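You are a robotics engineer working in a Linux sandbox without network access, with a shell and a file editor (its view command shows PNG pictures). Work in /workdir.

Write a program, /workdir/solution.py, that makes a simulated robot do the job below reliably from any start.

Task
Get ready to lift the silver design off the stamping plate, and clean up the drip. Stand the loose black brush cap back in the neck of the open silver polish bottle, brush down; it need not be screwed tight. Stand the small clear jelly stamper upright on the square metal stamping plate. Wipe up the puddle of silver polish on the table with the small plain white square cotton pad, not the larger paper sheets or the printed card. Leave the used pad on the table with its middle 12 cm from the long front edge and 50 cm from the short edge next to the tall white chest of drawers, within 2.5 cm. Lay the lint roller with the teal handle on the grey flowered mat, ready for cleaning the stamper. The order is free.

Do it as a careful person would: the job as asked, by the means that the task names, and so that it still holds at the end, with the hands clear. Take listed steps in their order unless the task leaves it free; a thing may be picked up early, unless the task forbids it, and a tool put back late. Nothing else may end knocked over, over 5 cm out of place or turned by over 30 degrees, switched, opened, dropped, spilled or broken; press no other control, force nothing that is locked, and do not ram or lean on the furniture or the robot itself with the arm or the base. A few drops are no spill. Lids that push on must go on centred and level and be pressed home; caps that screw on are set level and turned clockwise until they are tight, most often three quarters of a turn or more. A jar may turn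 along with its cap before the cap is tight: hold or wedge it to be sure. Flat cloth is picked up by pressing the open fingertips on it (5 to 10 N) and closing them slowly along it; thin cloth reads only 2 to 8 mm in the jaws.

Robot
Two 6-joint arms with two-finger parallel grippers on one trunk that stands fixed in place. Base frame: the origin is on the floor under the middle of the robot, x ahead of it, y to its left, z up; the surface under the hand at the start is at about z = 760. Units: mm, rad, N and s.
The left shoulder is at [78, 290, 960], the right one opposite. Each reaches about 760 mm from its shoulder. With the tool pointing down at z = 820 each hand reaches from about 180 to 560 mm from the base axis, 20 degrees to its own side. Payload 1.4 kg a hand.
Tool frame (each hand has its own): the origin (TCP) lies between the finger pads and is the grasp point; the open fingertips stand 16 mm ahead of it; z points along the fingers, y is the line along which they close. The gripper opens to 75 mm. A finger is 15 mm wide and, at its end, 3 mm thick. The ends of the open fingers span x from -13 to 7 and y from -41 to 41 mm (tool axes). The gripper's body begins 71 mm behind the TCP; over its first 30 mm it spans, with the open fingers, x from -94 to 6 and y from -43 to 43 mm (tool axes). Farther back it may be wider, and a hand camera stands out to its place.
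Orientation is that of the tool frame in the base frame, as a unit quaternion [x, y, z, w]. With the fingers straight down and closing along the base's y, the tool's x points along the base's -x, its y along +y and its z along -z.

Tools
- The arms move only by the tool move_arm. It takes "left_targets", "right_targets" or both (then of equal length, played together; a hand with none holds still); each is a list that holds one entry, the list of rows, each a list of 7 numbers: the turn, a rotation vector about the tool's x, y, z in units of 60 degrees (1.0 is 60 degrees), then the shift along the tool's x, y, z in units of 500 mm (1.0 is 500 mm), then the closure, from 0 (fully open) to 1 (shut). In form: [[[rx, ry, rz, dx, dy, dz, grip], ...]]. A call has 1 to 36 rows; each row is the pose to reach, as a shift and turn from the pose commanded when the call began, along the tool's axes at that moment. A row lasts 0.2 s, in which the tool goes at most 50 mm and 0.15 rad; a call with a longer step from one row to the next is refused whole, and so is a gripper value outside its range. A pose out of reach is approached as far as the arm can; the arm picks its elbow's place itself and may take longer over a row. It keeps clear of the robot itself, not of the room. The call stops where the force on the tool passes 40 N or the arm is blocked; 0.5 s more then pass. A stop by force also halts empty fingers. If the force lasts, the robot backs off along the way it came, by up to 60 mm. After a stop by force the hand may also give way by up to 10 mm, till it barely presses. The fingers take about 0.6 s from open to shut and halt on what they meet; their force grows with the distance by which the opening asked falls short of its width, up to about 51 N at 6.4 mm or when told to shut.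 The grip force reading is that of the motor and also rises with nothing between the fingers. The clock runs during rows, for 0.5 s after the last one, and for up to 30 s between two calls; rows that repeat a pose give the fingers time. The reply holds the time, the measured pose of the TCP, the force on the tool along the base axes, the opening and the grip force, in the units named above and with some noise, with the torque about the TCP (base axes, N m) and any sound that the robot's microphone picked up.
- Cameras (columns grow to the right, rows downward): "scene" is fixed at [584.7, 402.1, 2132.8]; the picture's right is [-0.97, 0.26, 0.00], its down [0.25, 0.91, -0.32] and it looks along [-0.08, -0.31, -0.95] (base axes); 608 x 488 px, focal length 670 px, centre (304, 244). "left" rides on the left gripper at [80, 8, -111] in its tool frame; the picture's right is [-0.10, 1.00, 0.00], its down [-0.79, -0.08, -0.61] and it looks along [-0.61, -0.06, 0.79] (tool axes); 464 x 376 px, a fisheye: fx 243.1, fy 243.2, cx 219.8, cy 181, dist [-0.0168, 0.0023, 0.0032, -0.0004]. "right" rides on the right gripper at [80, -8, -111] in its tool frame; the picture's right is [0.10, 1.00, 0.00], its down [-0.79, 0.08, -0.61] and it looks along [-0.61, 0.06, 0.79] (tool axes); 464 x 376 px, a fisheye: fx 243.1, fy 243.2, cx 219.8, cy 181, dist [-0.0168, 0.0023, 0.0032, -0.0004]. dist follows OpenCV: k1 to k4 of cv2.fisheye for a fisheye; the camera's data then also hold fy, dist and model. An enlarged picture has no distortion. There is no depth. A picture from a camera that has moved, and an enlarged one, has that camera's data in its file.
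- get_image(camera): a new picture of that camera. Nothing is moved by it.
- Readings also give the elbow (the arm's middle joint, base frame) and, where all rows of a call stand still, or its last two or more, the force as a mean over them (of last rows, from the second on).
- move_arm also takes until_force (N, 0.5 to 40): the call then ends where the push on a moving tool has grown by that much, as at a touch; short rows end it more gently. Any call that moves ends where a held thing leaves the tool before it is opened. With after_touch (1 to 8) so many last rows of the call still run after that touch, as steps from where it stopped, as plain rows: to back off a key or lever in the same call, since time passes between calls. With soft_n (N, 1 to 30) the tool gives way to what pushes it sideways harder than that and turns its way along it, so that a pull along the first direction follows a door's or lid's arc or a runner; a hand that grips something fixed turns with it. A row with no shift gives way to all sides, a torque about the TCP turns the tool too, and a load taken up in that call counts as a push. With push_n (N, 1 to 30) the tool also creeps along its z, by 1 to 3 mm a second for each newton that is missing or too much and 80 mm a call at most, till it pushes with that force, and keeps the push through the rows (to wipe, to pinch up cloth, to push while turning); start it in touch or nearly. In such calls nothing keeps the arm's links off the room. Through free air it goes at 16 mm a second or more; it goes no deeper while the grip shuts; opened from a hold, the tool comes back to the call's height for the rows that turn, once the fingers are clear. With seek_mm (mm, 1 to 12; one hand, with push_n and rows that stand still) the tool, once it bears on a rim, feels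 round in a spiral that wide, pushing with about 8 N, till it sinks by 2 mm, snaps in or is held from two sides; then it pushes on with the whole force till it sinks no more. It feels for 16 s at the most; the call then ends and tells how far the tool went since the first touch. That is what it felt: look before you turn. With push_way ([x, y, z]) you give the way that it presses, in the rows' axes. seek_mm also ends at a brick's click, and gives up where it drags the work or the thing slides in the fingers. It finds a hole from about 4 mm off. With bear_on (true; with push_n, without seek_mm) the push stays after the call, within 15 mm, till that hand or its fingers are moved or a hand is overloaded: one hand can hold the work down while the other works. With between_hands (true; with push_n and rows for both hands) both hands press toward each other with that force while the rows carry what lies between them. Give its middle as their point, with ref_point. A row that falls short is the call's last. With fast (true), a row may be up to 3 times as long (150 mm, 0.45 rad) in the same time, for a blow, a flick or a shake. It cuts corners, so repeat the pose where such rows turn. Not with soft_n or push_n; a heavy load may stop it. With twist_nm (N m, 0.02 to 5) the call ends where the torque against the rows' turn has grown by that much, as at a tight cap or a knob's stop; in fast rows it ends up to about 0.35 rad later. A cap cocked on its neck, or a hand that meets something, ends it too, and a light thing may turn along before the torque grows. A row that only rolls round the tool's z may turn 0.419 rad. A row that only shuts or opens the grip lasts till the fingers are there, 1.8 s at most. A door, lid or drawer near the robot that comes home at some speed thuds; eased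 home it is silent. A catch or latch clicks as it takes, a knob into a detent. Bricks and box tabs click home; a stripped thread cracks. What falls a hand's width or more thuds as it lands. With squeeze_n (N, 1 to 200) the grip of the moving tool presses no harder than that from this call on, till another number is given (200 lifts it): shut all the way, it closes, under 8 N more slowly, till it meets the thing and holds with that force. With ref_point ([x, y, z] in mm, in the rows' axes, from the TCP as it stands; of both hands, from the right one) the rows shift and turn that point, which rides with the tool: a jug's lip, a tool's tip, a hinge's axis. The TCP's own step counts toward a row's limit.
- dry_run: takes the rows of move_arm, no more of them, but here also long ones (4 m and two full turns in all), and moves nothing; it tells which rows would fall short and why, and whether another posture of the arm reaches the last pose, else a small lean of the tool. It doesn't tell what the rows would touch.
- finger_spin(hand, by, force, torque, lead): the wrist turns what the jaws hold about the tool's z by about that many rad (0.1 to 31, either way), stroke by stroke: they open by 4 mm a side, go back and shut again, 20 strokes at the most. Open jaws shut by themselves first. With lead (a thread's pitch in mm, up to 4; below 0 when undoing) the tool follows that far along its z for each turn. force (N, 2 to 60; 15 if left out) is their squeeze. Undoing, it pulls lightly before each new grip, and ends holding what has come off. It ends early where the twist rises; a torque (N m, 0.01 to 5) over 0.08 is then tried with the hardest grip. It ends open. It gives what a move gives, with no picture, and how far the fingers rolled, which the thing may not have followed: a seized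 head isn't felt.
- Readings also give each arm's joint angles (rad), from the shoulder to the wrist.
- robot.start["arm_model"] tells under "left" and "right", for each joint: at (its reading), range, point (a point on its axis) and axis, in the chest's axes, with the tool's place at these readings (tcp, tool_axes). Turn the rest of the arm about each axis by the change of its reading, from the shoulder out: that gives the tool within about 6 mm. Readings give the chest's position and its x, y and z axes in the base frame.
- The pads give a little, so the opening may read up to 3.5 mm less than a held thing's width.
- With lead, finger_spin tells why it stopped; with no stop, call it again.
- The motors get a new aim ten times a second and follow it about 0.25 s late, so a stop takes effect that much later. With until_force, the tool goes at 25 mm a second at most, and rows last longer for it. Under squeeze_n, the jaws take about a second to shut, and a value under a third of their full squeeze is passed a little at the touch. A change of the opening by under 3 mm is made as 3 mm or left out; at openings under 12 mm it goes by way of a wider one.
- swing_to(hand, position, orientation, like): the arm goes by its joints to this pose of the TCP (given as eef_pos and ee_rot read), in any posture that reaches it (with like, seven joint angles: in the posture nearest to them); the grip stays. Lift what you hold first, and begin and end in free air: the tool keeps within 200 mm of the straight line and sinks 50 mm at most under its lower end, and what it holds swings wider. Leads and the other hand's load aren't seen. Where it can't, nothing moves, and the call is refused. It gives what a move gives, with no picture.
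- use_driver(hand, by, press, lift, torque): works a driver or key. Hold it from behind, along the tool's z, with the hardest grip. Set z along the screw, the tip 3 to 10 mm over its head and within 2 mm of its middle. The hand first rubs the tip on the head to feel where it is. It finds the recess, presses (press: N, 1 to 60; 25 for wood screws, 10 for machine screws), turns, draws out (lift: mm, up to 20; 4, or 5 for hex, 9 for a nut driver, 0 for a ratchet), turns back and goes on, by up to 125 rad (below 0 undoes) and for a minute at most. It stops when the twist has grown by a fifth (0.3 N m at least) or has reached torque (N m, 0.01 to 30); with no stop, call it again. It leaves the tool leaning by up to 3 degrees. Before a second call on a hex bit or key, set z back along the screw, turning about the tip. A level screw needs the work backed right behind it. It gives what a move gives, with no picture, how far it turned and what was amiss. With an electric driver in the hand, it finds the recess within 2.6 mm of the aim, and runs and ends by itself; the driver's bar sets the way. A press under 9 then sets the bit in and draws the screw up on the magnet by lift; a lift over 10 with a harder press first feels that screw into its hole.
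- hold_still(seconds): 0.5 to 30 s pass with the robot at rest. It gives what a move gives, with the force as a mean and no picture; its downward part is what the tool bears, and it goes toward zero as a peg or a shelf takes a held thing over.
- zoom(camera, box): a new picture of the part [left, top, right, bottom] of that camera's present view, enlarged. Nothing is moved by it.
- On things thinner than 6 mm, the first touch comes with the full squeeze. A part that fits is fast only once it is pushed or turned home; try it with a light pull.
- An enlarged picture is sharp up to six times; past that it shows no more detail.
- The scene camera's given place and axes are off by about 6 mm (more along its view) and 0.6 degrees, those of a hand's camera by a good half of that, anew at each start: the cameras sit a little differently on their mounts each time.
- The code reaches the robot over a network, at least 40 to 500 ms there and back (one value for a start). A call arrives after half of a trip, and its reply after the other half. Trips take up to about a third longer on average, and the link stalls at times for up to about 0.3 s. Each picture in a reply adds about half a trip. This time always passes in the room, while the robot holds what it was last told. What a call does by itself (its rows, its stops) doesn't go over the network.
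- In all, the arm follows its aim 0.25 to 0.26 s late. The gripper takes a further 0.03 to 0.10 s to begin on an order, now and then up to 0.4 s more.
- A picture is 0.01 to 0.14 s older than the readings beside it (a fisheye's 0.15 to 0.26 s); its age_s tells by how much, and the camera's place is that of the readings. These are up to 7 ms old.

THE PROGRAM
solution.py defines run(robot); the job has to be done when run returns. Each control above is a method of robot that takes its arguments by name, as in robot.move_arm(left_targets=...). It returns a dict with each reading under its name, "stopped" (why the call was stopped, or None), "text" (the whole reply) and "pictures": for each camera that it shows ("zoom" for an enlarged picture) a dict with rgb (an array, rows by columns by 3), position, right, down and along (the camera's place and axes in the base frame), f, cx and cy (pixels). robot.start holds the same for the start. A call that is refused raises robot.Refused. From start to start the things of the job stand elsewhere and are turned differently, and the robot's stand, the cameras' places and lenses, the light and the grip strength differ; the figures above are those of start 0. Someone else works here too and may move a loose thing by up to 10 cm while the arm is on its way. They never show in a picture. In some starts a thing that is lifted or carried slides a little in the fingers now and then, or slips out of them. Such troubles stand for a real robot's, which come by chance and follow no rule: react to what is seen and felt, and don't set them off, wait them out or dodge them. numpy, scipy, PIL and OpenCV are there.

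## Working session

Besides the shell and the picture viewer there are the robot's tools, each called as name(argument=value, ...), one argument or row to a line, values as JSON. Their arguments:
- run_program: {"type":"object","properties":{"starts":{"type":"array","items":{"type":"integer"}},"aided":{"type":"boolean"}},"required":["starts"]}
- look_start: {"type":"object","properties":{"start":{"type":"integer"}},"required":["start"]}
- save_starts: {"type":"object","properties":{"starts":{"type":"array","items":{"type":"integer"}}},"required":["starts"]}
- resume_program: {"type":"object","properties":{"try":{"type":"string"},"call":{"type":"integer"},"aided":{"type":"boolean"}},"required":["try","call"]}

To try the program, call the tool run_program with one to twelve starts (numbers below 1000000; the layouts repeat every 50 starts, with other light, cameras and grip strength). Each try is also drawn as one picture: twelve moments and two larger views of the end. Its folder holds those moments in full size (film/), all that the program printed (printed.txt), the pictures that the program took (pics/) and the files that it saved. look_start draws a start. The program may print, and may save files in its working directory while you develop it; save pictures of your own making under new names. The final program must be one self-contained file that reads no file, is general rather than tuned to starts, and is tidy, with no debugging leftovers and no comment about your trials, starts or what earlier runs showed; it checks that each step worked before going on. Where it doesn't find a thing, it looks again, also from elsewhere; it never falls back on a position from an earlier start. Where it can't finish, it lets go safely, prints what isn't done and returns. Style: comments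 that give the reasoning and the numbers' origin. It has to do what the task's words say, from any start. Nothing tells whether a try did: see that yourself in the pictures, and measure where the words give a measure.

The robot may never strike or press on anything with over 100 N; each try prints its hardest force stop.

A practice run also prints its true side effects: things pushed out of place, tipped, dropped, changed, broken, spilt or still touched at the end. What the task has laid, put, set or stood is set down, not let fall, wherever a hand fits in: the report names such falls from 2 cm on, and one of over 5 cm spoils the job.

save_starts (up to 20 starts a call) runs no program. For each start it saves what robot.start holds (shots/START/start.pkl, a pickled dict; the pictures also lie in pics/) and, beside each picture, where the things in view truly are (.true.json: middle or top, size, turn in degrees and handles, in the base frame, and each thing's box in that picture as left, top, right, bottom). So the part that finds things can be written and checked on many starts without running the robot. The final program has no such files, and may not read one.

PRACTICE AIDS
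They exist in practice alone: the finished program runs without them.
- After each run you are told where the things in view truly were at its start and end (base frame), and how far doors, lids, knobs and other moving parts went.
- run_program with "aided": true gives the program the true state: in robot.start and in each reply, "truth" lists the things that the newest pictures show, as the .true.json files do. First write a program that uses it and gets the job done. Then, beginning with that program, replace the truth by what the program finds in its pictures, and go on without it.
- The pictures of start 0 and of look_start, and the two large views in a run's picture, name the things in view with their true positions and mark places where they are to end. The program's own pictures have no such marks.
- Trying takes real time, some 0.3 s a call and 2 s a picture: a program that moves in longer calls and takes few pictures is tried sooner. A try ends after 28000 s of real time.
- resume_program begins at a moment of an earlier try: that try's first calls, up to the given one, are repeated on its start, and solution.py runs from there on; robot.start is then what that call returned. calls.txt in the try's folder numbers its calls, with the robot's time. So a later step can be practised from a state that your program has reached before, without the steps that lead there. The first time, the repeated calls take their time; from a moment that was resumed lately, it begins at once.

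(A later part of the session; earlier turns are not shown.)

```bash
cd /workdir; cat src/d_plan.py src/e_things.py src/f_survey.py
```

```text
# ---------------------------------------------------------------- planning

def hand_shape(arm, opening):
    """The hand as balls (x, y, z, radius) in tool axes; from its description and side views."""
    balls = []
    for z, back, thick in ((15.5, -9, 3), (9, -14, 3.5), (2, -19, 4.5), (-6, -25, 6), (-14, -30, 9.5),
                           (-23, -37, 13), (-33, -47, 17.5), (-45, -63, 23), (-57, -86, 28)):
        for x in np.linspace(6.5, back, int((6.5 - back) / 10) + 2):
            for y in (opening / 2, opening / 2 + thick):
                balls += [(x, y, z, 0), (x, -y, z, 0)]
    for x in np.linspace(-2, -89, 6):
        for y in np.linspace(-1, 1, 6):
            balls += [(x, y * max(38, opening / 2 + 21), -69, 9), (x, y * 38, -86, 9)]
    balls += [(-44, 0, -110, 34), (-44, 0, -135, 34), (-44, 0, -165, 40), (-44, 0, -200, 40), (-85, 0, -103, 16)]
    x, y, z = arm.mount[0]
    balls += [(rod, y, z - 12, 7) for rod in range(-10, 80, 10)] + [(x + 7.5, y, z - 10, 18)]
    return np.array(balls, float)


# An obstacle is a pair: a function that gives the level distance of points from it, and its top.
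TABLE = (lambda points: np.zeros(points.shape[:-1]), MAT_Z)


def block(x, radius, top, half=(0, 0), ahead=0.0):
    """An obstacle at a thing's place: a rectangle, so far ahead along its heading, with a rim."""
    R = turn(2, x[2] if len(x) > 2 else 0.0)[:2, :2]

    def distance(points):
        local = (points[..., :2] - x[:2]) @ R - [ahead, 0]
        return np.linalg.norm(np.maximum(np.abs(local) - half, 0), axis=-1) - radius

    return distance, top


STAND = block(np.array([45.0, 0]), 0, 880, (120, 420))  # the plate that bears the robot's arms


def clearance(balls, p, R, obstacles):
    """For each pose, the least gap between balls that ride with it and the obstacles."""
    points = p[:, None] + balls[:, :3] @ R.transpose(0, 2, 1)
    radii = np.broadcast_to(balls[:, 3], points.shape[:2])
    gaps = np.full(radii.shape, 40.0)
    for distance, top in obstacles:
        low = points[..., 2] - radii < top + 40
        gap = np.hypot(np.maximum(distance(points[low]), 0), np.maximum(points[low][:, 2] - top, 0)) - radii[low]
        gaps[low] = np.minimum(gaps[low], gap)
    return gaps.min(1)


def raised(arm, p, height, plumb=10.0):
    """A place over p: straight up at first, then also a little nearer, for the reach's sake."""
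    return p + height * UP - 0.25 * max(height - plumb, 0) * unit((p - arm.shoulder) * [1, 1, 0])


def stretch(arm, p, R, plumb=10.0):
    """How near poses and the way down to them are to the arm's limits; infinite beyond them."""
    cost = 0.0
    for place in (p, raised(arm, p, max(45, plumb), plumb)):
        q, spare = arm.solve(place, R)
        room = np.minimum(q - LOW, HIGH - q).min(-1)
        near = np.exp(-np.abs(spare) / 7) + np.exp(-np.abs(room) / 0.06)
        cost = cost + np.where((spare > 2) & (room > 0.02), near, np.inf)
    return cost


def crowding(arm, p, R, opening, obstacles, plumb=10.0):
    """How near the hand comes to things, at poses and on the way down; infinite where it touches."""
    balls = hand_shape(arm, opening)
    gaps = [clearance(balls, raised(arm, p, height, plumb), R, obstacles) for height in (0, 12, 28)]
    gap = np.min(gaps + [clearance(balls[balls[:, 2] < -20], p, R, [TABLE])], 0)
    return np.where(gap > 1.5, 3 * np.exp(-np.abs(gap) / 5), np.inf)


def cheapest(cost, further):
    """The least of cost + further(indices) and its index; further is slow, and never below 0."""
    order = np.argsort(cost)[:min(np.isfinite(cost).sum(), 12000)]
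    best = (np.inf, 0)
    for first in range(0, len(order), 400):
        part = order[first:first + 400]
        if cost[part[0]] > best[0]:
            break
        total = cost[part] + further(part)
        best = min(best, (total.min(), part[total.argmin()]))
    return best


def grasp_axes(axis, across, pitch, roll):
    """Tool axes for holding a rod: the fingers close across it and point pitch off its axis.

    They come from the side opposite to across, rolled about the axis; the hand's body lies over
    the end to which the axis points, its camera over the other.
    """
    inward = np.cos(roll)[:, None] * across + np.sin(roll)[:, None] * np.cross(axis, across)
    z = np.cos(pitch)[:, None] * axis + np.sin(pitch)[:, None] * inward
    x = np.cos(pitch)[:, None] * inward - np.sin(pitch)[:, None] * axis
    return np.stack([x, np.cross(z, x), z], -1)


# ---------------------------------------------------------------- the things' shapes

def lifted(x, z):
    return np.stack([x[..., 0], x[..., 1], z + 0 * x[..., 0]], -1)


class Shape:
    """A kind of thing, known by its outline. Its place is x, y and, unless it is round, a heading.

    The least scores lie between those of the real thing and of the best look-alike on this table.
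    """

    headings = ()

    def __init__(self, name, least, least_close):
        self.name, self.least, self.least_close = name, least, least_close

    def blocks(self, x):
        return []

    def fit(self, view, x, reach, edges=None):
        """The place within reach mm of x that fits a view best, and its score."""
        size = np.linalg.norm(lifted(x, MAT_Z) - view.C) / view.f[0]  # mm a pixel
        scale = np.array([1, 1, 1 / self.radius])[:len(x)]
        coarse = max(0.8, reach / 8)
        for blur, step, halvings in ((max(coarse / size, 1.2), coarse, 0), (1.3, coarse / 2, 2)):
            seen = edges or Edges(view, blur)
            x, score = search(lambda x: seen.score(self.lines(x, view.C)), x,
                              np.minimum(reach, [99, 99, 6 * step][:len(x)]) * scale, step * scale, halvings)
            reach = 2 * step
        return x, score

    def find(self, plan, count=8):
        """The likeliest places in a plan, with their scores, the best first."""
        maps, cue = np.array(self.scans(plan)), self.cue(plan)
        scores, found = maps.max(0) + cue, []
        for _ in range(count):
            row, column = k = np.unravel_index(scores.argmax(), scores.shape)
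            cv2.circle(scores, (int(column), int(row)), int(6 / plan.step), -9.0, -1)
            start = np.append(plan.points[k][:2], self.headings[maps[:, row, column].argmax():][:1])
            x, score = self.fit(plan.view, start, 0.8, plan)
            found.append((x, self.judge(plan, x, score + cue[k])))
        return sorted(found, key=lambda f: -f[1])

    def scans(self, plan):
        return [plan.scan(self.lines(np.array([0, 0, angle]), 1e4 * UP)) for angle in self.headings]

    def cue(self, plan):
        """A map of what speaks against a place apart from its outline; 0 where nothing does."""
        return np.zeros_like(plan.relief)

    def judge(self, plan, x, score):
        return score


class Upright(Shape):
    """A round thing that stands; its rings are (radius, z)."""

    def __init__(self, name, least, least_close, rings, tiers):
        super().__init__(name, least, least_close)
        self.rings, self.tiers = rings, tiers
        self.radius = max(radius for radius, _ in rings)

    def blocks(self, x):
        return [block(x, radius, top) for radius, top in self.tiers]

    def lines(self, x, eye):
        return [arc(lifted(x, z), UP, radius, eye) for radius, z in self.rings]

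    def scans(self, plan):
        return [np.mean([plan.scan([ring]) for ring in self.lines(np.zeros(2), np.array([1.0, 0, 1e4]))], 0)]


class Stamper(Upright):
    def cue(self, plan):
        """Its rings are faint, but its head is milky: nothing in it is as dark as the bare mat."""
        darkest = cv2.erode(plan.blurred(plan.relief, 1.0), disc(10 / plan.step))
        return plan.overhead(np.clip(darkest, 0, 0.2), 812.0) - 0.2


class Neck(Upright):
    def lines(self, x, eye):
        """Of the bottle's body, only the near side shows between the fingers."""
        return super().lines(x, eye) + [arc(lifted(x, z), UP, radius, eye, -0.5, 0.5, 9) for radius, z in BODY]


class Square(Shape):
    headings = np.radians(np.arange(0, 90, 3.0))

    def __init__(self, name, least, least_close, side, z):
        super().__init__(name, least, least_close)
        self.radius, self.z = side / 2, z

    def lines(self, x, eye):
        out = [heading(x[..., 2] + k * np.pi / 2)[..., None, :] * self.radius for k in range(5)]
        middle = lifted(x, self.z)[..., None, :]
        return [middle + out[k] + np.linspace(-0.9, 0.9, 21)[:, None] * out[k + 1] for k in range(4)]


class Plate(Square):
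    def cue(self, plan):
        """A sheet's corner has two of its sides, but is plain; the plate is etched all over."""
        detail = np.abs(plan.blurred(plan.relief, 0.4) - plan.blurred(plan.relief, 1.0))
        busy = np.minimum(plan.blurred(np.minimum(detail, 0.04), 3) / 0.02, 1)
        return 0.8 * (plan.blurred(busy, 12) - 1)


CAP_RADIUS, CAP_LENGTH, BRUSH_END = 8.15, 32.0, 61.0  # the last counts from the cap's top


def cap_lines(top, axis, eye):
    """The outline of the cap and its stem; axis points from its top to the brush."""
    mouth = top + CAP_LENGTH * axis
    return [*flanks(top, mouth, CAP_RADIUS, eye, 17), arc(top + 0.8 * axis, axis, 8.0, eye, 1.2, 5.08, 11),
            arc(mouth, axis, CAP_RADIUS, eye, -1.3, 1.3, 11), *flanks(mouth + 3 * axis, mouth + 16 * axis, 2.0, eye, 6)]


class LyingCap(Shape):
    """Its place is that of the middle of its body, which is black and has no pattern."""

    headings = np.radians(np.arange(0, 360, 6.0))
    radius, z = CAP_LENGTH / 2, MAT_Z + 9

    def lines(self, x, eye):
        axis = heading(x[..., 2])
        return cap_lines(lifted(x, self.z) - self.radius * axis, axis, eye)

    def blocks(self, x):
        return [block(x, 0, self.z + CAP_RADIUS, (self.radius, CAP_RADIUS))]

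    def cue(self, plan):
        dark = plan.blurred(plan.relief < -0.35, 4)
        return plan.overhead(np.minimum(dark, 0.6), self.z) - 0.6

    def judge(self, plan, x, score):
        along = plan.along(grid(lifted(x, self.z + 3), (13, 6), 1.0, x[2]).transpose(1, 0, 2))
        return score + along.mean() + 2 * np.minimum(along, 0).mean()  # its shading runs lengthwise


class Roller(Shape):
    """Its heading points from the handle to the roll; its place is where the two meet."""

    radius, z = 106.5, TABLE_Z + 23
    ROLL_RADIUS, ROLL_END = 23.0, 103.0
    HANDLE = ((-104, 7.0), (-88, 11.0), (-60, 10.4), (-14, 7.6))  # place along it, radius

    def lines(self, x, eye):
        middle, axis = lifted(x, self.z), heading(x[..., 2])
        side = unit(np.cross(axis, eye - middle))[..., None, :]
        places = np.linspace(-104, -14, 25)[:, None]
        spine = middle[..., None, :] + places * axis[..., None, :]
        radii = np.interp(places, *zip(*self.HANDLE))
        ends = [middle + s * axis for s in (2.0, self.ROLL_END)]
        return [spine + radii * side, spine - radii * side, arc(middle - 106 * axis, axis, 5.5, eye, 1.6, 4.7, 5),
                *flanks(*ends, self.ROLL_RADIUS, eye, 13),
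                *(arc(end, axis, self.ROLL_RADIUS, eye, -1.3, 1.3, 15) for end in ends)]

    def blocks(self, x):
        return [block(x, 0, self.z + 23, (56, self.ROLL_RADIUS), 50), block(x, 0, self.z + 11, (53, 11), -53)]

    def find(self, plan, count=8):
        """Tries each long teal patch as the handle, either way round."""
        hue, saturation, _ = cv2.split(cv2.cvtColor(cv2.GaussianBlur(plan.view.rgb, (0, 0), 1), cv2.COLOR_RGB2HSV))
        teal = plan.overhead(np.uint8((np.abs(hue - 94.0) < 14) & (saturation > 75)), self.z)
        labels, count = ndimage.label(broad(teal, 3 / plan.step))
        found = []
        for label in range(1, count + 1):
            xy = plan.points[labels == label][:, :2]
            _, spread, (along, _) = np.linalg.svd(xy - xy.mean(0), full_matrices=False)
            length, width = np.sqrt(12 / len(xy)) * spread
            if 70 < length < 135 and 12 < width < 32:
                for axis in (along, -along):
                    start = xy.mean(0) + axis * ((xy - xy.mean(0)) @ axis).min() + self.radius * axis
                    found.append(self.fit(plan.view, np.append(start, np.arctan2(axis[1], axis[0])), 8))
        return sorted(found, key=lambda f: -f[1])


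NECK_Z, SEATED_Z = 808.5, 834.2  # the bottle's rim, and the top of the cap in its place
BODY = [(12.75, 787), (13.75, 762.25)]
NECK = Neck("the bottle's neck", None, 0.3, [(4.125, NECK_Z), (5.625, NECK_Z)], [])
BOTTLE = Upright("the open bottle", 0.42, 0.3, NECK.rings + BODY, [(14, 795), (7, NECK_Z)])
CAPPED = Upright("the capped bottle", 0.42, 0.3, [(8.0, SEATED_Z - 0.8)] + BODY, [(14, 795), (8.2, SEATED_Z)])
STAMPER = Stamper("the stamper", 0.27, 0.2, [(14.9, 761.5), (16.7, 799.5), (16.6, 804.25), (13.1, 816)], [(17, 819)])
NAIL_STAND = Upright("a nail stand", 0.42, 0.3, [(15.85, 762), (11.25, 762)], [(17, 796)])
PLATE = Plate("the plate", 0.3, 0.18, 59.4, MAT_Z + 1)
PAD = Square("the cotton pad", 0.6, 0.12, 55, TABLE_Z + 2)
CAP = LyingCap("the brush cap", 0.55, 0.25)
ROLLER = Roller("the lint roller", 0.55, 0.25)


# ---------------------------------------------------------------- the table as a whole

class Survey:
    """What the scene camera shows while the arms are parked."""

    def __init__(self, mat, bottle):
        self.mat = mat
        mat.refresh()
        self.half = np.abs(mat.outline() - mat.centre).max(0)[:2]
        self.near = Plan(mat.views, mat.centre, self.half, 0.4, 25)
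        middle, half = at_height(mat.centre + [-130, 40, 0], TABLE_Z), (320, 500)
        self.wide = Plan(mat.scene.cover(corners(middle, half), 0.9), middle, half, 1.0)
        self.places, self.bottle = {}, bottle
        for shape in (BOTTLE, CAPPED, PLATE, CAP, STAMPER):
            self.seek(shape, self.near)
        for shape in (ROLLER, PAD):
            self.seek(shape, self.wide)
        known = [x[:2] for x in (self[BOTTLE], self[CAPPED], self[STAMPER]) if x is not None]
        self.stands = [x for x, score in NAIL_STAND.find(self.near) if score > NAIL_STAND.least
                       and all(np.linalg.norm(x - other) > 20 for other in known)]
        self.clutter = self._clutter()

    def __getitem__(self, shape):
        return self.places.get(shape)

    def seek(self, shape, plan):
        """Notes the place at which a plan shows a thing, if it does."""
        for x, score in shape.find(plan, 12):
            if score > shape.least and self._credible(shape, x, score, plan):
                self.places[shape] = x
                return

    def _credible(self, shape, x, score, plan):
        if shape is CAPPED:  # the other bottles have caps, too
            return self[BOTTLE] is None and self.bottle is not None and np.linalg.norm(x - self.bottle) < 110
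        if shape is STAMPER:  # other things' rings are like its own
            return all(rival.fit(plan.view, x, 6, plan)[1] < max(0.5, 1.3 * score) for rival in (NAIL_STAND, BOTTLE, CAPPED))
        if shape is CAP:
            return self[CAPPED] is None
        if shape is PLATE:  # a corner of the mat has two of its sides
            return self.on_mat(lifted(x, MAT_Z), 36)
        return shape is not PAD or not self.on_mat(lifted(x, MAT_Z), 0)  # the sheets lie on the mat

    def on_mat(self, points, margin):
        return (np.abs(self.mat.local(points)) < MAT_HALF - margin).all(-1)

    def around(self):
        """A sharp plan that also takes in the table round the mat."""
        return Plan(self.mat.scene.cover(self.mat.outline(125), 0.4), self.mat.centre, self.half + 125, 0.4)

    def obstacles(self, without=None):
        things = [(shape, x) for shape, x in self.places.items() if shape is not without]
        things += [(NAIL_STAND, x) for x in self.stands]
        return [part for shape, x in things for part in shape.blocks(x)] + self.clutter + [STAND]

    def _clutter(self):
        """Whatever has sharp edges beside and behind the mat, taken as tall as it might be for its width."""
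        plan = self.wide
        shade = np.log(plan.view.rgb + 12.0)
        sharp = np.linalg.norm(plan.blurred(shade, 0.9) - plan.blurred(shade, 2.5), axis=2) > 0.04
        sharp &= ndimage.minimum_filter(plan.seen, 15) & ~self.on_mat(plan.points, -9)
        sharp &= self.mat.local(plan.points)[..., 0] > -MAT_HALF[0] - 10
        for shape, x in self.places.items():
            for distance, _ in shape.blocks(x):
                sharp &= distance(plan.points) > 20
        found = []
        for gap, width, height in ((3, 4, 15), (8, 22, 72), (3, 58, 180)):  # pens, polish bottles, jars
            mask = ndimage.binary_fill_holes(cv2.morphologyEx(np.uint8(broad(sharp, 1)), cv2.MORPH_CLOSE, disc(gap)))
            mask &= ~self.on_mat(plan.points, -9)
            found.append((plan.distance_to(broad(mask, width / 2)), TABLE_Z + height))
        return found

    def bare_mat(self):
        """A function that tells how far points lie inside the part of the mat on which nothing is."""
        plan = self.near
        shade, mat = np.log(grey(plan.view.rgb) + 12), self.on_mat(plan.points, 0) & plan.seen
        pale = np.maximum(plan.relief, shade - np.percentile(shade[mat], 30) - 0.25)
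        taken = broad(plan.blurred(pale, 1.0) > 0.3, 14 / plan.step) | ~mat  # sheets and cards
        things = self.obstacles(ROLLER)
        if self[PLATE] is not None:
            things.append(block(self[PLATE], 0, MAT_Z, (30, 30)))
        for distance, _ in things:
            taken |= distance(plan.points) < 1
        inside = plan.distance_to(taken)
        return lambda points: inside(points) * self.on_mat(points, 0)

    def puddles(self):
        """The patches of polish on the bare table, as their points, the largest first.

        Silver is hardly darker than the table, but bluer by about 8 per cent, also in a shadow.
        """
        plan = self.wide
        shade = np.log(plan.view.rgb + 12.0)
        tint = plan.blurred(shade[..., 2] - shade[..., 0], 1.5)
        tint -= cv2.resize(ndimage.median_filter(tint[::5, ::5], 19), tuple(plan.view.size))
        before_mat = -MAT_HALF[0] - self.mat.local(plan.points)[..., 0]
        bare = ndimage.minimum_filter(plan.seen, 15) & (before_mat > 10) & (before_mat < 215)  # within the table
        things = self.obstacles()[:-1] + ([] if self[PAD] is None else [block(self[PAD], 0, TABLE_Z, (27, 27))])
        for distance, _ in things:
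            bare &= distance(plan.points) > 5
        labels, _ = ndimage.label(broad((tint > 0.035) & bare, 2))
        found = []
        for label, box in enumerate(ndimage.find_objects(labels), 1):
            around = tuple(slice(max(side.start - 8, 0), side.stop + 8) for side in box)
            patch = labels[around] == label
            plain = np.abs(plan.relief[around][cv2.dilate(np.uint8(patch), disc(7)) > 0]) < 0.4
            if patch.sum() > 40 and max(patch.shape) < 120 and plain.mean() > 0.95 and tint[around][patch].max() < 0.2:
                found.append(plan.points[around][patch])
        return sorted(found, key=len, reverse=True)


def table_edge(views, start, out, half):
    """A point of the table's edge and its outward direction, or None.

    It is sought along rays from start outward, up to half to either side. The wooden floor beyond
    the edge is far redder than the table; a shadow's edge makes no such step.
    """
    side, offsets, reach = np.cross(UP, out), np.arange(-half, half + 1, 3.0), np.arange(320.0)
    rgb = mosaic(views, start + offsets[:, None, None] * side + reach[:, None] * out)
    shade = np.log(rgb + 12)
    step = ndimage.gaussian_filter(shade[..., 0] - shade[..., 2], (0.7, 3), order=(0, 1))
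    step *= ndimage.minimum_filter1d(rgb.max(2), 17, axis=1) > 0
    first = (step > 0.015).argmax(1)
    k, rise = peak(np.where(np.abs(reach - first[:, None] - 5) <= 8, step, 0))
    offsets, k = offsets[rise > 0.02], k[rise > 0.02]
    if len(k) < 10:
        return None
    fit = least_squares(lambda v: v[0] + v[1] * offsets - k, [np.median(k), 0], loss="cauchy", f_scale=2, x_scale=[1, 0.01])
    good = np.abs(fit.fun) < 3
    if good.sum() < max(10, 0.6 * len(k)) or abs(fit.x[1]) > 0.2:
        return None
    middle = offsets[good].mean()
    return start + middle * side + (fit.x[0] + fit.x[1] * middle) * out, unit(out - fit.x[1] * side)
```

```bash
cd /workdir; cat src/g_errand.py
```

```text
# ---------------------------------------------------------------- moving a thing

def frame(x):
    """The origin (on the floor) and axes of a thing at a place."""
    return lifted(x, 0.0), turn(2, x[..., 2] if x.shape[-1] > 2 else 0 * x[..., 0])


def compose(outer, inner):
    return outer[0] + (outer[1] @ inner[0][..., None])[..., 0], outer[1] @ inner[1]


def pick_out(arrays, index):
    return tuple(a[index] for a in arrays)


def sight(arm, shape, x, reach):
    """A thing's place as the hand camera shows it, within reach mm of x."""
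    points = np.concatenate(shape.lines(x, arm.camera().C))
    view = arm.enlarged(points, 10 + 2 * reach) if shape.radius < 20 else arm.picture()
    x, score = shape.fit(view, x, reach)
    if score < shape.least_close:
        raise Trouble(f"{shape.name} is not where it was")
    return x


class Errand:
    """Takes a thing from its place to a goal, with the arm and the grip that suit both ends.

    A grip is a pose of the tool in the thing's own frame, a goal is a place for that frame; grips()
    and goals() give many of each, with their costs. BALLS is the thing's shape in its frame.
    """

    PLUMB = 10.0  # the last part of the way down, which has to be vertical
    DOUBT = (0.05, 0.05, 0.08, 0.1)  # against a slide across, between and along the line of sight, and a turn

    def __init__(self, arms, survey):
        self.survey, self.x = survey, survey[self.SHAPE]
        self.obstacles = survey.obstacles(without=self.SHAPE)
        self.targets, self.holding = self.goals(), False
        options = []
        for arm in arms:
            *grips, cost = self.grips(arm)
            picks = compose(frame(self.x), grips)
            cost = cost + stretch(arm, *picks)
            ok = np.isfinite(cost)
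            cost[ok] += crowding(arm, *pick_out(picks, ok), self.OPENING, self.obstacles)
            best = np.argsort(cost)[:min(np.isfinite(cost).sum(), 120)]
            options.append((*self.pair(arm, pick_out(grips, best), cost[best], frame(self.x)), arm))
        self.cost, self.grip, self.goal, self.arm = min(options, key=lambda option: option[0])
        if not np.isfinite(self.cost):
            raise Trouble(f"neither arm can take {self.SHAPE.name} to its place")

    def pair(self, arm, grips, cost, start):
        """The cheapest grip and goal, after their cost. Less turning of the joints is better."""
        *goals, extra = self.targets
        if not len(cost) or not len(extra):
            return np.inf, None, None
        i, j = combinations(np.arange(len(cost)), np.arange(len(extra)))
        places = compose(pick_out(goals, j), pick_out(grips, i))
        way = arm.solve(*places)[0] - arm.solve(*compose(start, grips))[0][i]
        cost = cost[i] + extra[j] + stretch(arm, *places, self.PLUMB) + 0.06 * (way ** 2).sum(-1)
        total, k = cheapest(cost, lambda k: crowding(arm, *pick_out(places, k), self.OPENING, self.obstacles, self.PLUMB))
        return total, pick_out(grips, i[k]), pick_out(goals, j[k])

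    def run(self):
        self.base = frame(self.x)  # the frame over which the hand is
        self.take()
        self.carry()
        self.deliver()

    def over(self, height):
        p, R = compose(self.base, self.grip)
        return raised(self.arm, p, height), R

    def take(self):
        arm = self.arm
        arm.swing([arm.aside(300, 400, 0.5), arm.solve(*self.over(130))[0], arm.solve(*self.over(70))[0]],
                  opening=self.OPENING)
        arm.locate()
        for height, reach in ((30, 12), (10, 3)):
            self.x = sight(arm, self.SHAPE, self.x, reach)
            self.base = frame(self.x)
            arm.settle(*self.over(height), 5)
        arm.settle(*self.over(0), 1.2)
        (p, R), (aimed, axes) = arm.pose(), compose(self.base, self.grip)
        self.regrip((p - aimed) @ axes * [1, 0, 1], rotvec(axes.T @ R)[1])  # closing centres it in y
        self.holding = True
        arm.jaws(0, squeeze_n=self.SQUEEZE)
        self.check_hold()

    def regrip(self, shift, angle):
        """Notes that the tool has shifted on the thing, and turned about the line between its pads."""
        p, R = self.grip
        self.grip = p + R @ shift, R @ turn(1, angle)

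    def check_hold(self):
        if not self.WIDTH[0] < self.arm.width() < self.WIDTH[1]:
            raise Trouble(f"{self.SHAPE.name} is not in the fingers as it should be")

    def outline(self, eye):
        return self.SHAPE.lines(0 * self.x, eye)

    def look_at_grip(self, *others):
        """Follows a slide or turn between the pads. Returns the picture, which also shows others."""
        self.check_hold()
        arm, (p, R), eye = self.arm, self.grip, self.arm.mount[0]
        lines = [(line - p) @ R for line in self.outline(p + R @ eye)]
        here, axes = arm.pose()
        points = np.concatenate([here + np.concatenate(lines) @ axes.T, *others])
        view = arm.enlarged(points, 22) if np.ptp(arm.camera().pixels(points), axis=0).max() < 200 else arm.picture()
        along = unit(-eye * [1, 0, 1])
        ways = np.array([np.cross([0, 1, 0], along), [0, 1, 0], along])

        def score(v):  # faint outlines have look-alikes, so a change has to fit clearly better
            moved = [line @ turn(1, -v[:, 3]) + (v[:, :3] @ ways)[:, None] for line in lines]
            change = (v / [2.0, 0.7, 2.0, 0.06]) ** 2
            return edges.score(moved) - (change / (1 + change)) @ self.DOUBT

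        slip = np.zeros(4)
        for blur, reach, step, halvings in ((0.6, [10, 0, 9, 0.6], [0.7, 1, 3, 0.03], 0),
                                            (0.2, [0.8, 0.8, 3, 0.03], [0.2, 0.2, 1, 0.01], 2)):
            edges = Edges(view.placed(*arm.mount), max(1.2, blur * view.f[0] / 140))  # blur is in mm
            slip, quality = search(score, slip, reach, step, halvings)
        if quality > self.SHAPE.least_close:
            self.regrip(-turn(1, -slip[3]) @ (slip[:3] @ ways), -slip[3])
        return view

    def travel(self, base):
        """Carries the thing to over another frame, as low as is clear, so that a slip does no harm."""
        arm, (p, R) = self.arm, self.grip
        load = np.column_stack([(self.BALLS[:, :3] - p) @ R, self.BALLS[:, 3]])
        balls = np.vstack([hand_shape(arm, self.WIDTH[1]), load])
        ends = [compose(b, self.grip) for b in (self.base, base)]
        for height in (18, 25, 33, 42, 52, 65, 80, 100, 130):
            q = [arm.solve(raised(arm, p, height), R)[0] for p, R in ends]
            if clearance(balls, *arm.true_pose(np.linspace(*q, 40)), self.obstacles + [TABLE]).min() > 11:
                break
        arm.rise(max(self.over(height)[0][2] - arm.pose()[0][2], 10))
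        self.check_hold()
        self.base = base
        arm.swing(q[1:], step=25)
        arm.locate()

    def carry(self):
        for _ in range(3):
            self.travel((self.goal[0] + (self.PLUMB - 10) * UP, self.goal[1]))
            before = self.grip
            self.look_at_grip()
            if np.linalg.norm(rotvec(before[1].T @ self.grip[1])) < 0.12:
                return
            cost, _, goal = self.pair(self.arm, [a[None] for a in self.grip], np.zeros(1), self.base)
            if not np.isfinite(cost):
                break
            self.goal = goal
        raise Trouble(f"{self.SHAPE.name} has turned in the fingers")

    def deliver(self):
        self.set_down()

    def set_down(self):
        """Lowers the thing till it is aimed 2 mm into what it stands on; the soft arm takes that up."""
        self.arm.settle(*self.over(10))
        self.look_at_grip()
        self.arm.settle(*self.over(-2), 2.5, 2)
        self.let_go()

    def let_go(self):
        self.arm.jaws(self.OPENING)
        self.holding = False

    def release(self):
        """Puts back what is still in the fingers."""
        if self.holding:
            with contextlib.suppress(Trouble):
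                self.travel(frame(self.x))
                self.set_down()
        if self.holding:
            self.let_go()


def rod(places, radii, z):
    return np.array([(s, 0, z, r) for s, r in np.broadcast(places, radii)], float)


class StamperErrand(Errand):
    SHAPE, OPENING, SQUEEZE, WIDTH = STAMPER, 50.0, 20, (25, 37)
    BALLS = np.array([(0, 0, z, 18) for z in (775, 789, 803)], float)

    def grips(self, arm):
        """By its widest part, which is above its middle, so that it hangs upright."""
        azimuth, lean = combinations(np.radians(np.arange(0, 360, 7.5)), np.radians(np.arange(-50, 61, 5.0)))
        return np.tile(801 * UP, (len(lean), 1)), leaning(azimuth, lean), lean ** 2

    def goals(self):
        yaw = np.radians(np.arange(0, 360, 7.5))
        return np.tile(at_height(self.survey[PLATE], PLATE.z - MAT_Z), (len(yaw), 1)), turn(2, yaw), 0 * yaw

    def deliver(self):
        plate = sight(self.arm, PLATE, self.survey[PLATE], 6)
        self.base = at_height(plate, self.base[0][2]), self.base[1]
        self.set_down()


class RollerErrand(Errand):
    SHAPE, OPENING, SQUEEZE, WIDTH = ROLLER, 44.0, 40, (10, 26)
    BALLS = np.vstack([rod(np.arange(-96, 0, 12), 11, ROLLER.z), rod(np.arange(10, 97, 12), 23, ROLLER.z)])

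    def grips(self, arm):
        """By the handle, near to the roll, which is the heavy end, but clear of it."""
        way, place, pitch = combinations([1.0, -1.0], np.arange(-28.0, -71, -14), np.radians(np.arange(55, 136, 5.0)))
        R = turn(2, np.arccos(way)) @ grasp_axes(heading(0.0), -UP, pitch, 0 * pitch)
        p = place[:, None] * heading(0.0) + ROLLER.z * UP
        hand, (roll, handle) = hand_shape(arm, self.WIDTH[0]), ROLLER.blocks(np.zeros(3))
        gap = np.minimum(clearance(hand, p, R, [roll]), clearance(hand[hand[:, 2] < -50], p, R, [handle]))
        return p, R, np.where(gap > 6, (place / 70) ** 2 + (pitch - 1.6) ** 2, np.inf)

    def goals(self):
        """Places with the roll on the bare mat, the roomier the better.

        The handle is held off the ground by the roll, so at need it may jut over a sheet or the edge.
        """
        mat = self.survey.mat
        x, y, yaw = combinations(*(np.arange(-h, h, 8.0) for h in MAT_HALF), np.radians(np.arange(0, 360, 7.5)))
        origin = at_height(mat.centre, MAT_Z - TABLE_Z) + np.stack([x, y, 0 * x], -1) @ turn(2, mat.yaw).T
        points = origin[:, None] + self.BALLS[:, :1] * heading(yaw)[:, None]
        room = self.survey.bare_mat()(points) - self.BALLS[:, 3]
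        ok = (room[:, self.BALLS[:, 0] > 0].min(1) > 7) & self.survey.on_mat(points, -15).all(1)
        ok[ok] = clearance(self.BALLS, origin[ok], turn(2, yaw[ok]), self.obstacles) > 8
        return origin[ok], turn(2, yaw[ok]), 4 * np.exp(-np.maximum(room[ok].min(1), -3) / 10)


class CapErrand(Errand):
    SHAPE, OPENING, SQUEEZE, WIDTH, PLUMB = CAP, 28.0, 20, (12, 19), 46.0
    BALLS = np.vstack([rod([-10, 0, 10], 9, CAP.z), rod(np.arange(18, 44, 5), 3, CAP.z)])
    TOP = np.array([-CAP.radius, 0, CAP.z])

    def grips(self, arm):
        """Slantwise from behind its top, so that the same grip can also hold it upright.

        The fingertips' corner comes 24 mm from the cap's mouth and 2.5 mm over the mat.
        """
        pitch, roll = combinations(np.radians(np.arange(40, 61, 2.0)), np.radians(np.arange(-20, 21, 2.5)))
        R = grasp_axes(heading(0.0), -UP, pitch, roll)
        inward = np.cos(pitch)[:, None] * R[..., 0] + np.sin(pitch)[:, None] * R[..., 2]
        drop = (6.5 - 11 * np.abs(np.sin(roll))) / np.cos(roll)
        p = self.TOP + [CAP_LENGTH - 24, 0, 0] + drop[:, None] * inward - R @ FINGER[3]
        return p, R, (roll / 0.35) ** 2 + ((pitch - 0.95) / 0.5) ** 2

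    def goals(self):
        yaw = np.radians(np.arange(0, 360, 3.0))
        Q = turn(2, yaw) @ turn(1, np.pi / 2)
        return at_height(self.survey[BOTTLE], SEATED_Z) - Q @ self.TOP, Q, 0 * yaw

    def outline(self, eye):
        """Held, the cap hides its stem from the camera, and its sides merge with the fingers."""
        axis = heading(0.0)
        return [arc(self.TOP + 0.8 * axis, axis, 8.0, eye, count=25),
                arc(self.TOP + CAP_LENGTH * axis, axis, CAP_RADIUS, eye, -1.2, 1.2, 25)]

    def point(self, s):
        """In tool axes, the point of the cap's axis that is s from its top."""
        return (self.TOP + [s, 0, 0] - self.grip[0]) @ self.grip[1]

    def where(self, s):
        p, R = self.arm.pose()
        return p + R @ self.point(s)

    def steer(self, s, place, height):
        """Moves a point of the cap's axis to a height over the bottle's rim, and the axis upright.

        Returns by how much it misses.
        """
        arm, R, target = self.arm, self.arm.pose()[1], at_height(place, NECK_Z + height)
        tilt = np.cross(R @ (self.point(1) - self.point(0)), -UP)
        upright = spin(tilt) @ R if np.linalg.norm(tilt) > 0.04 and self.where(BRUSH_END)[2] > NECK_Z + 10 else R
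        arm.glide(target - upright @ self.point(s), R=upright)
        arm.locate()
        return self.where(s) - target

    def sight_bottle(self, place):
        """The neck shows between the fingers while the cap hangs a little beyond it.

        Cap and neck are seen in one picture, so that the camera's own errors drop out.
        """
        self.away = unit(place - self.arm.camera().C[:2])
        self.steer(BRUSH_END, place + 9 * self.away, 20)
        view = self.look_at_grip(np.concatenate(NECK.lines(place, self.arm.camera().C)))
        self.bottle, score = NECK.fit(view, place, 4)
        if score < NECK.least_close:
            raise Trouble("the open bottle is not where it was")

    def feed(self, s):
        """Lowers the brush's end, or the cap's mouth, past the rim. Either has about 1.4 mm of play.

        Where it comes to rest on the rim, it is tried a little nearer and farther, since the
        camera tells that worst.
        """
        for nudge in (0, 1.2, -1.2):
            place = self.bottle + nudge * self.away
            self.steer(s, place, 12)
            self.look_at_grip()
            for height in (7, 5, 4, 3, 3, 3):
                miss = self.steer(s, place, min(height, self.where(s)[2] - NECK_Z))
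                if np.linalg.norm(miss[:2]) < 0.6 and height <= 5:
                    break
            for _ in range(2):
                if self.steer(s, place, -6.5)[2] < 3.5:
                    break
            self.look_at_grip()
            if self.where(s)[2] < NECK_Z - 3:
                return True
            self.arm.glide(self.arm.pose()[0] + 26 * UP)
        return False

    def deliver(self):
        self.sight_bottle(self.survey[BOTTLE])
        if not self.feed(BRUSH_END):
            raise Trouble("the brush does not find the bottle's neck")
        try:
            if not self.feed(CAP_LENGTH):
                self.steer(CAP_LENGTH, self.bottle, -3)
        finally:
            self.let_go()  # whatever happens, the neck now holds the cap
```

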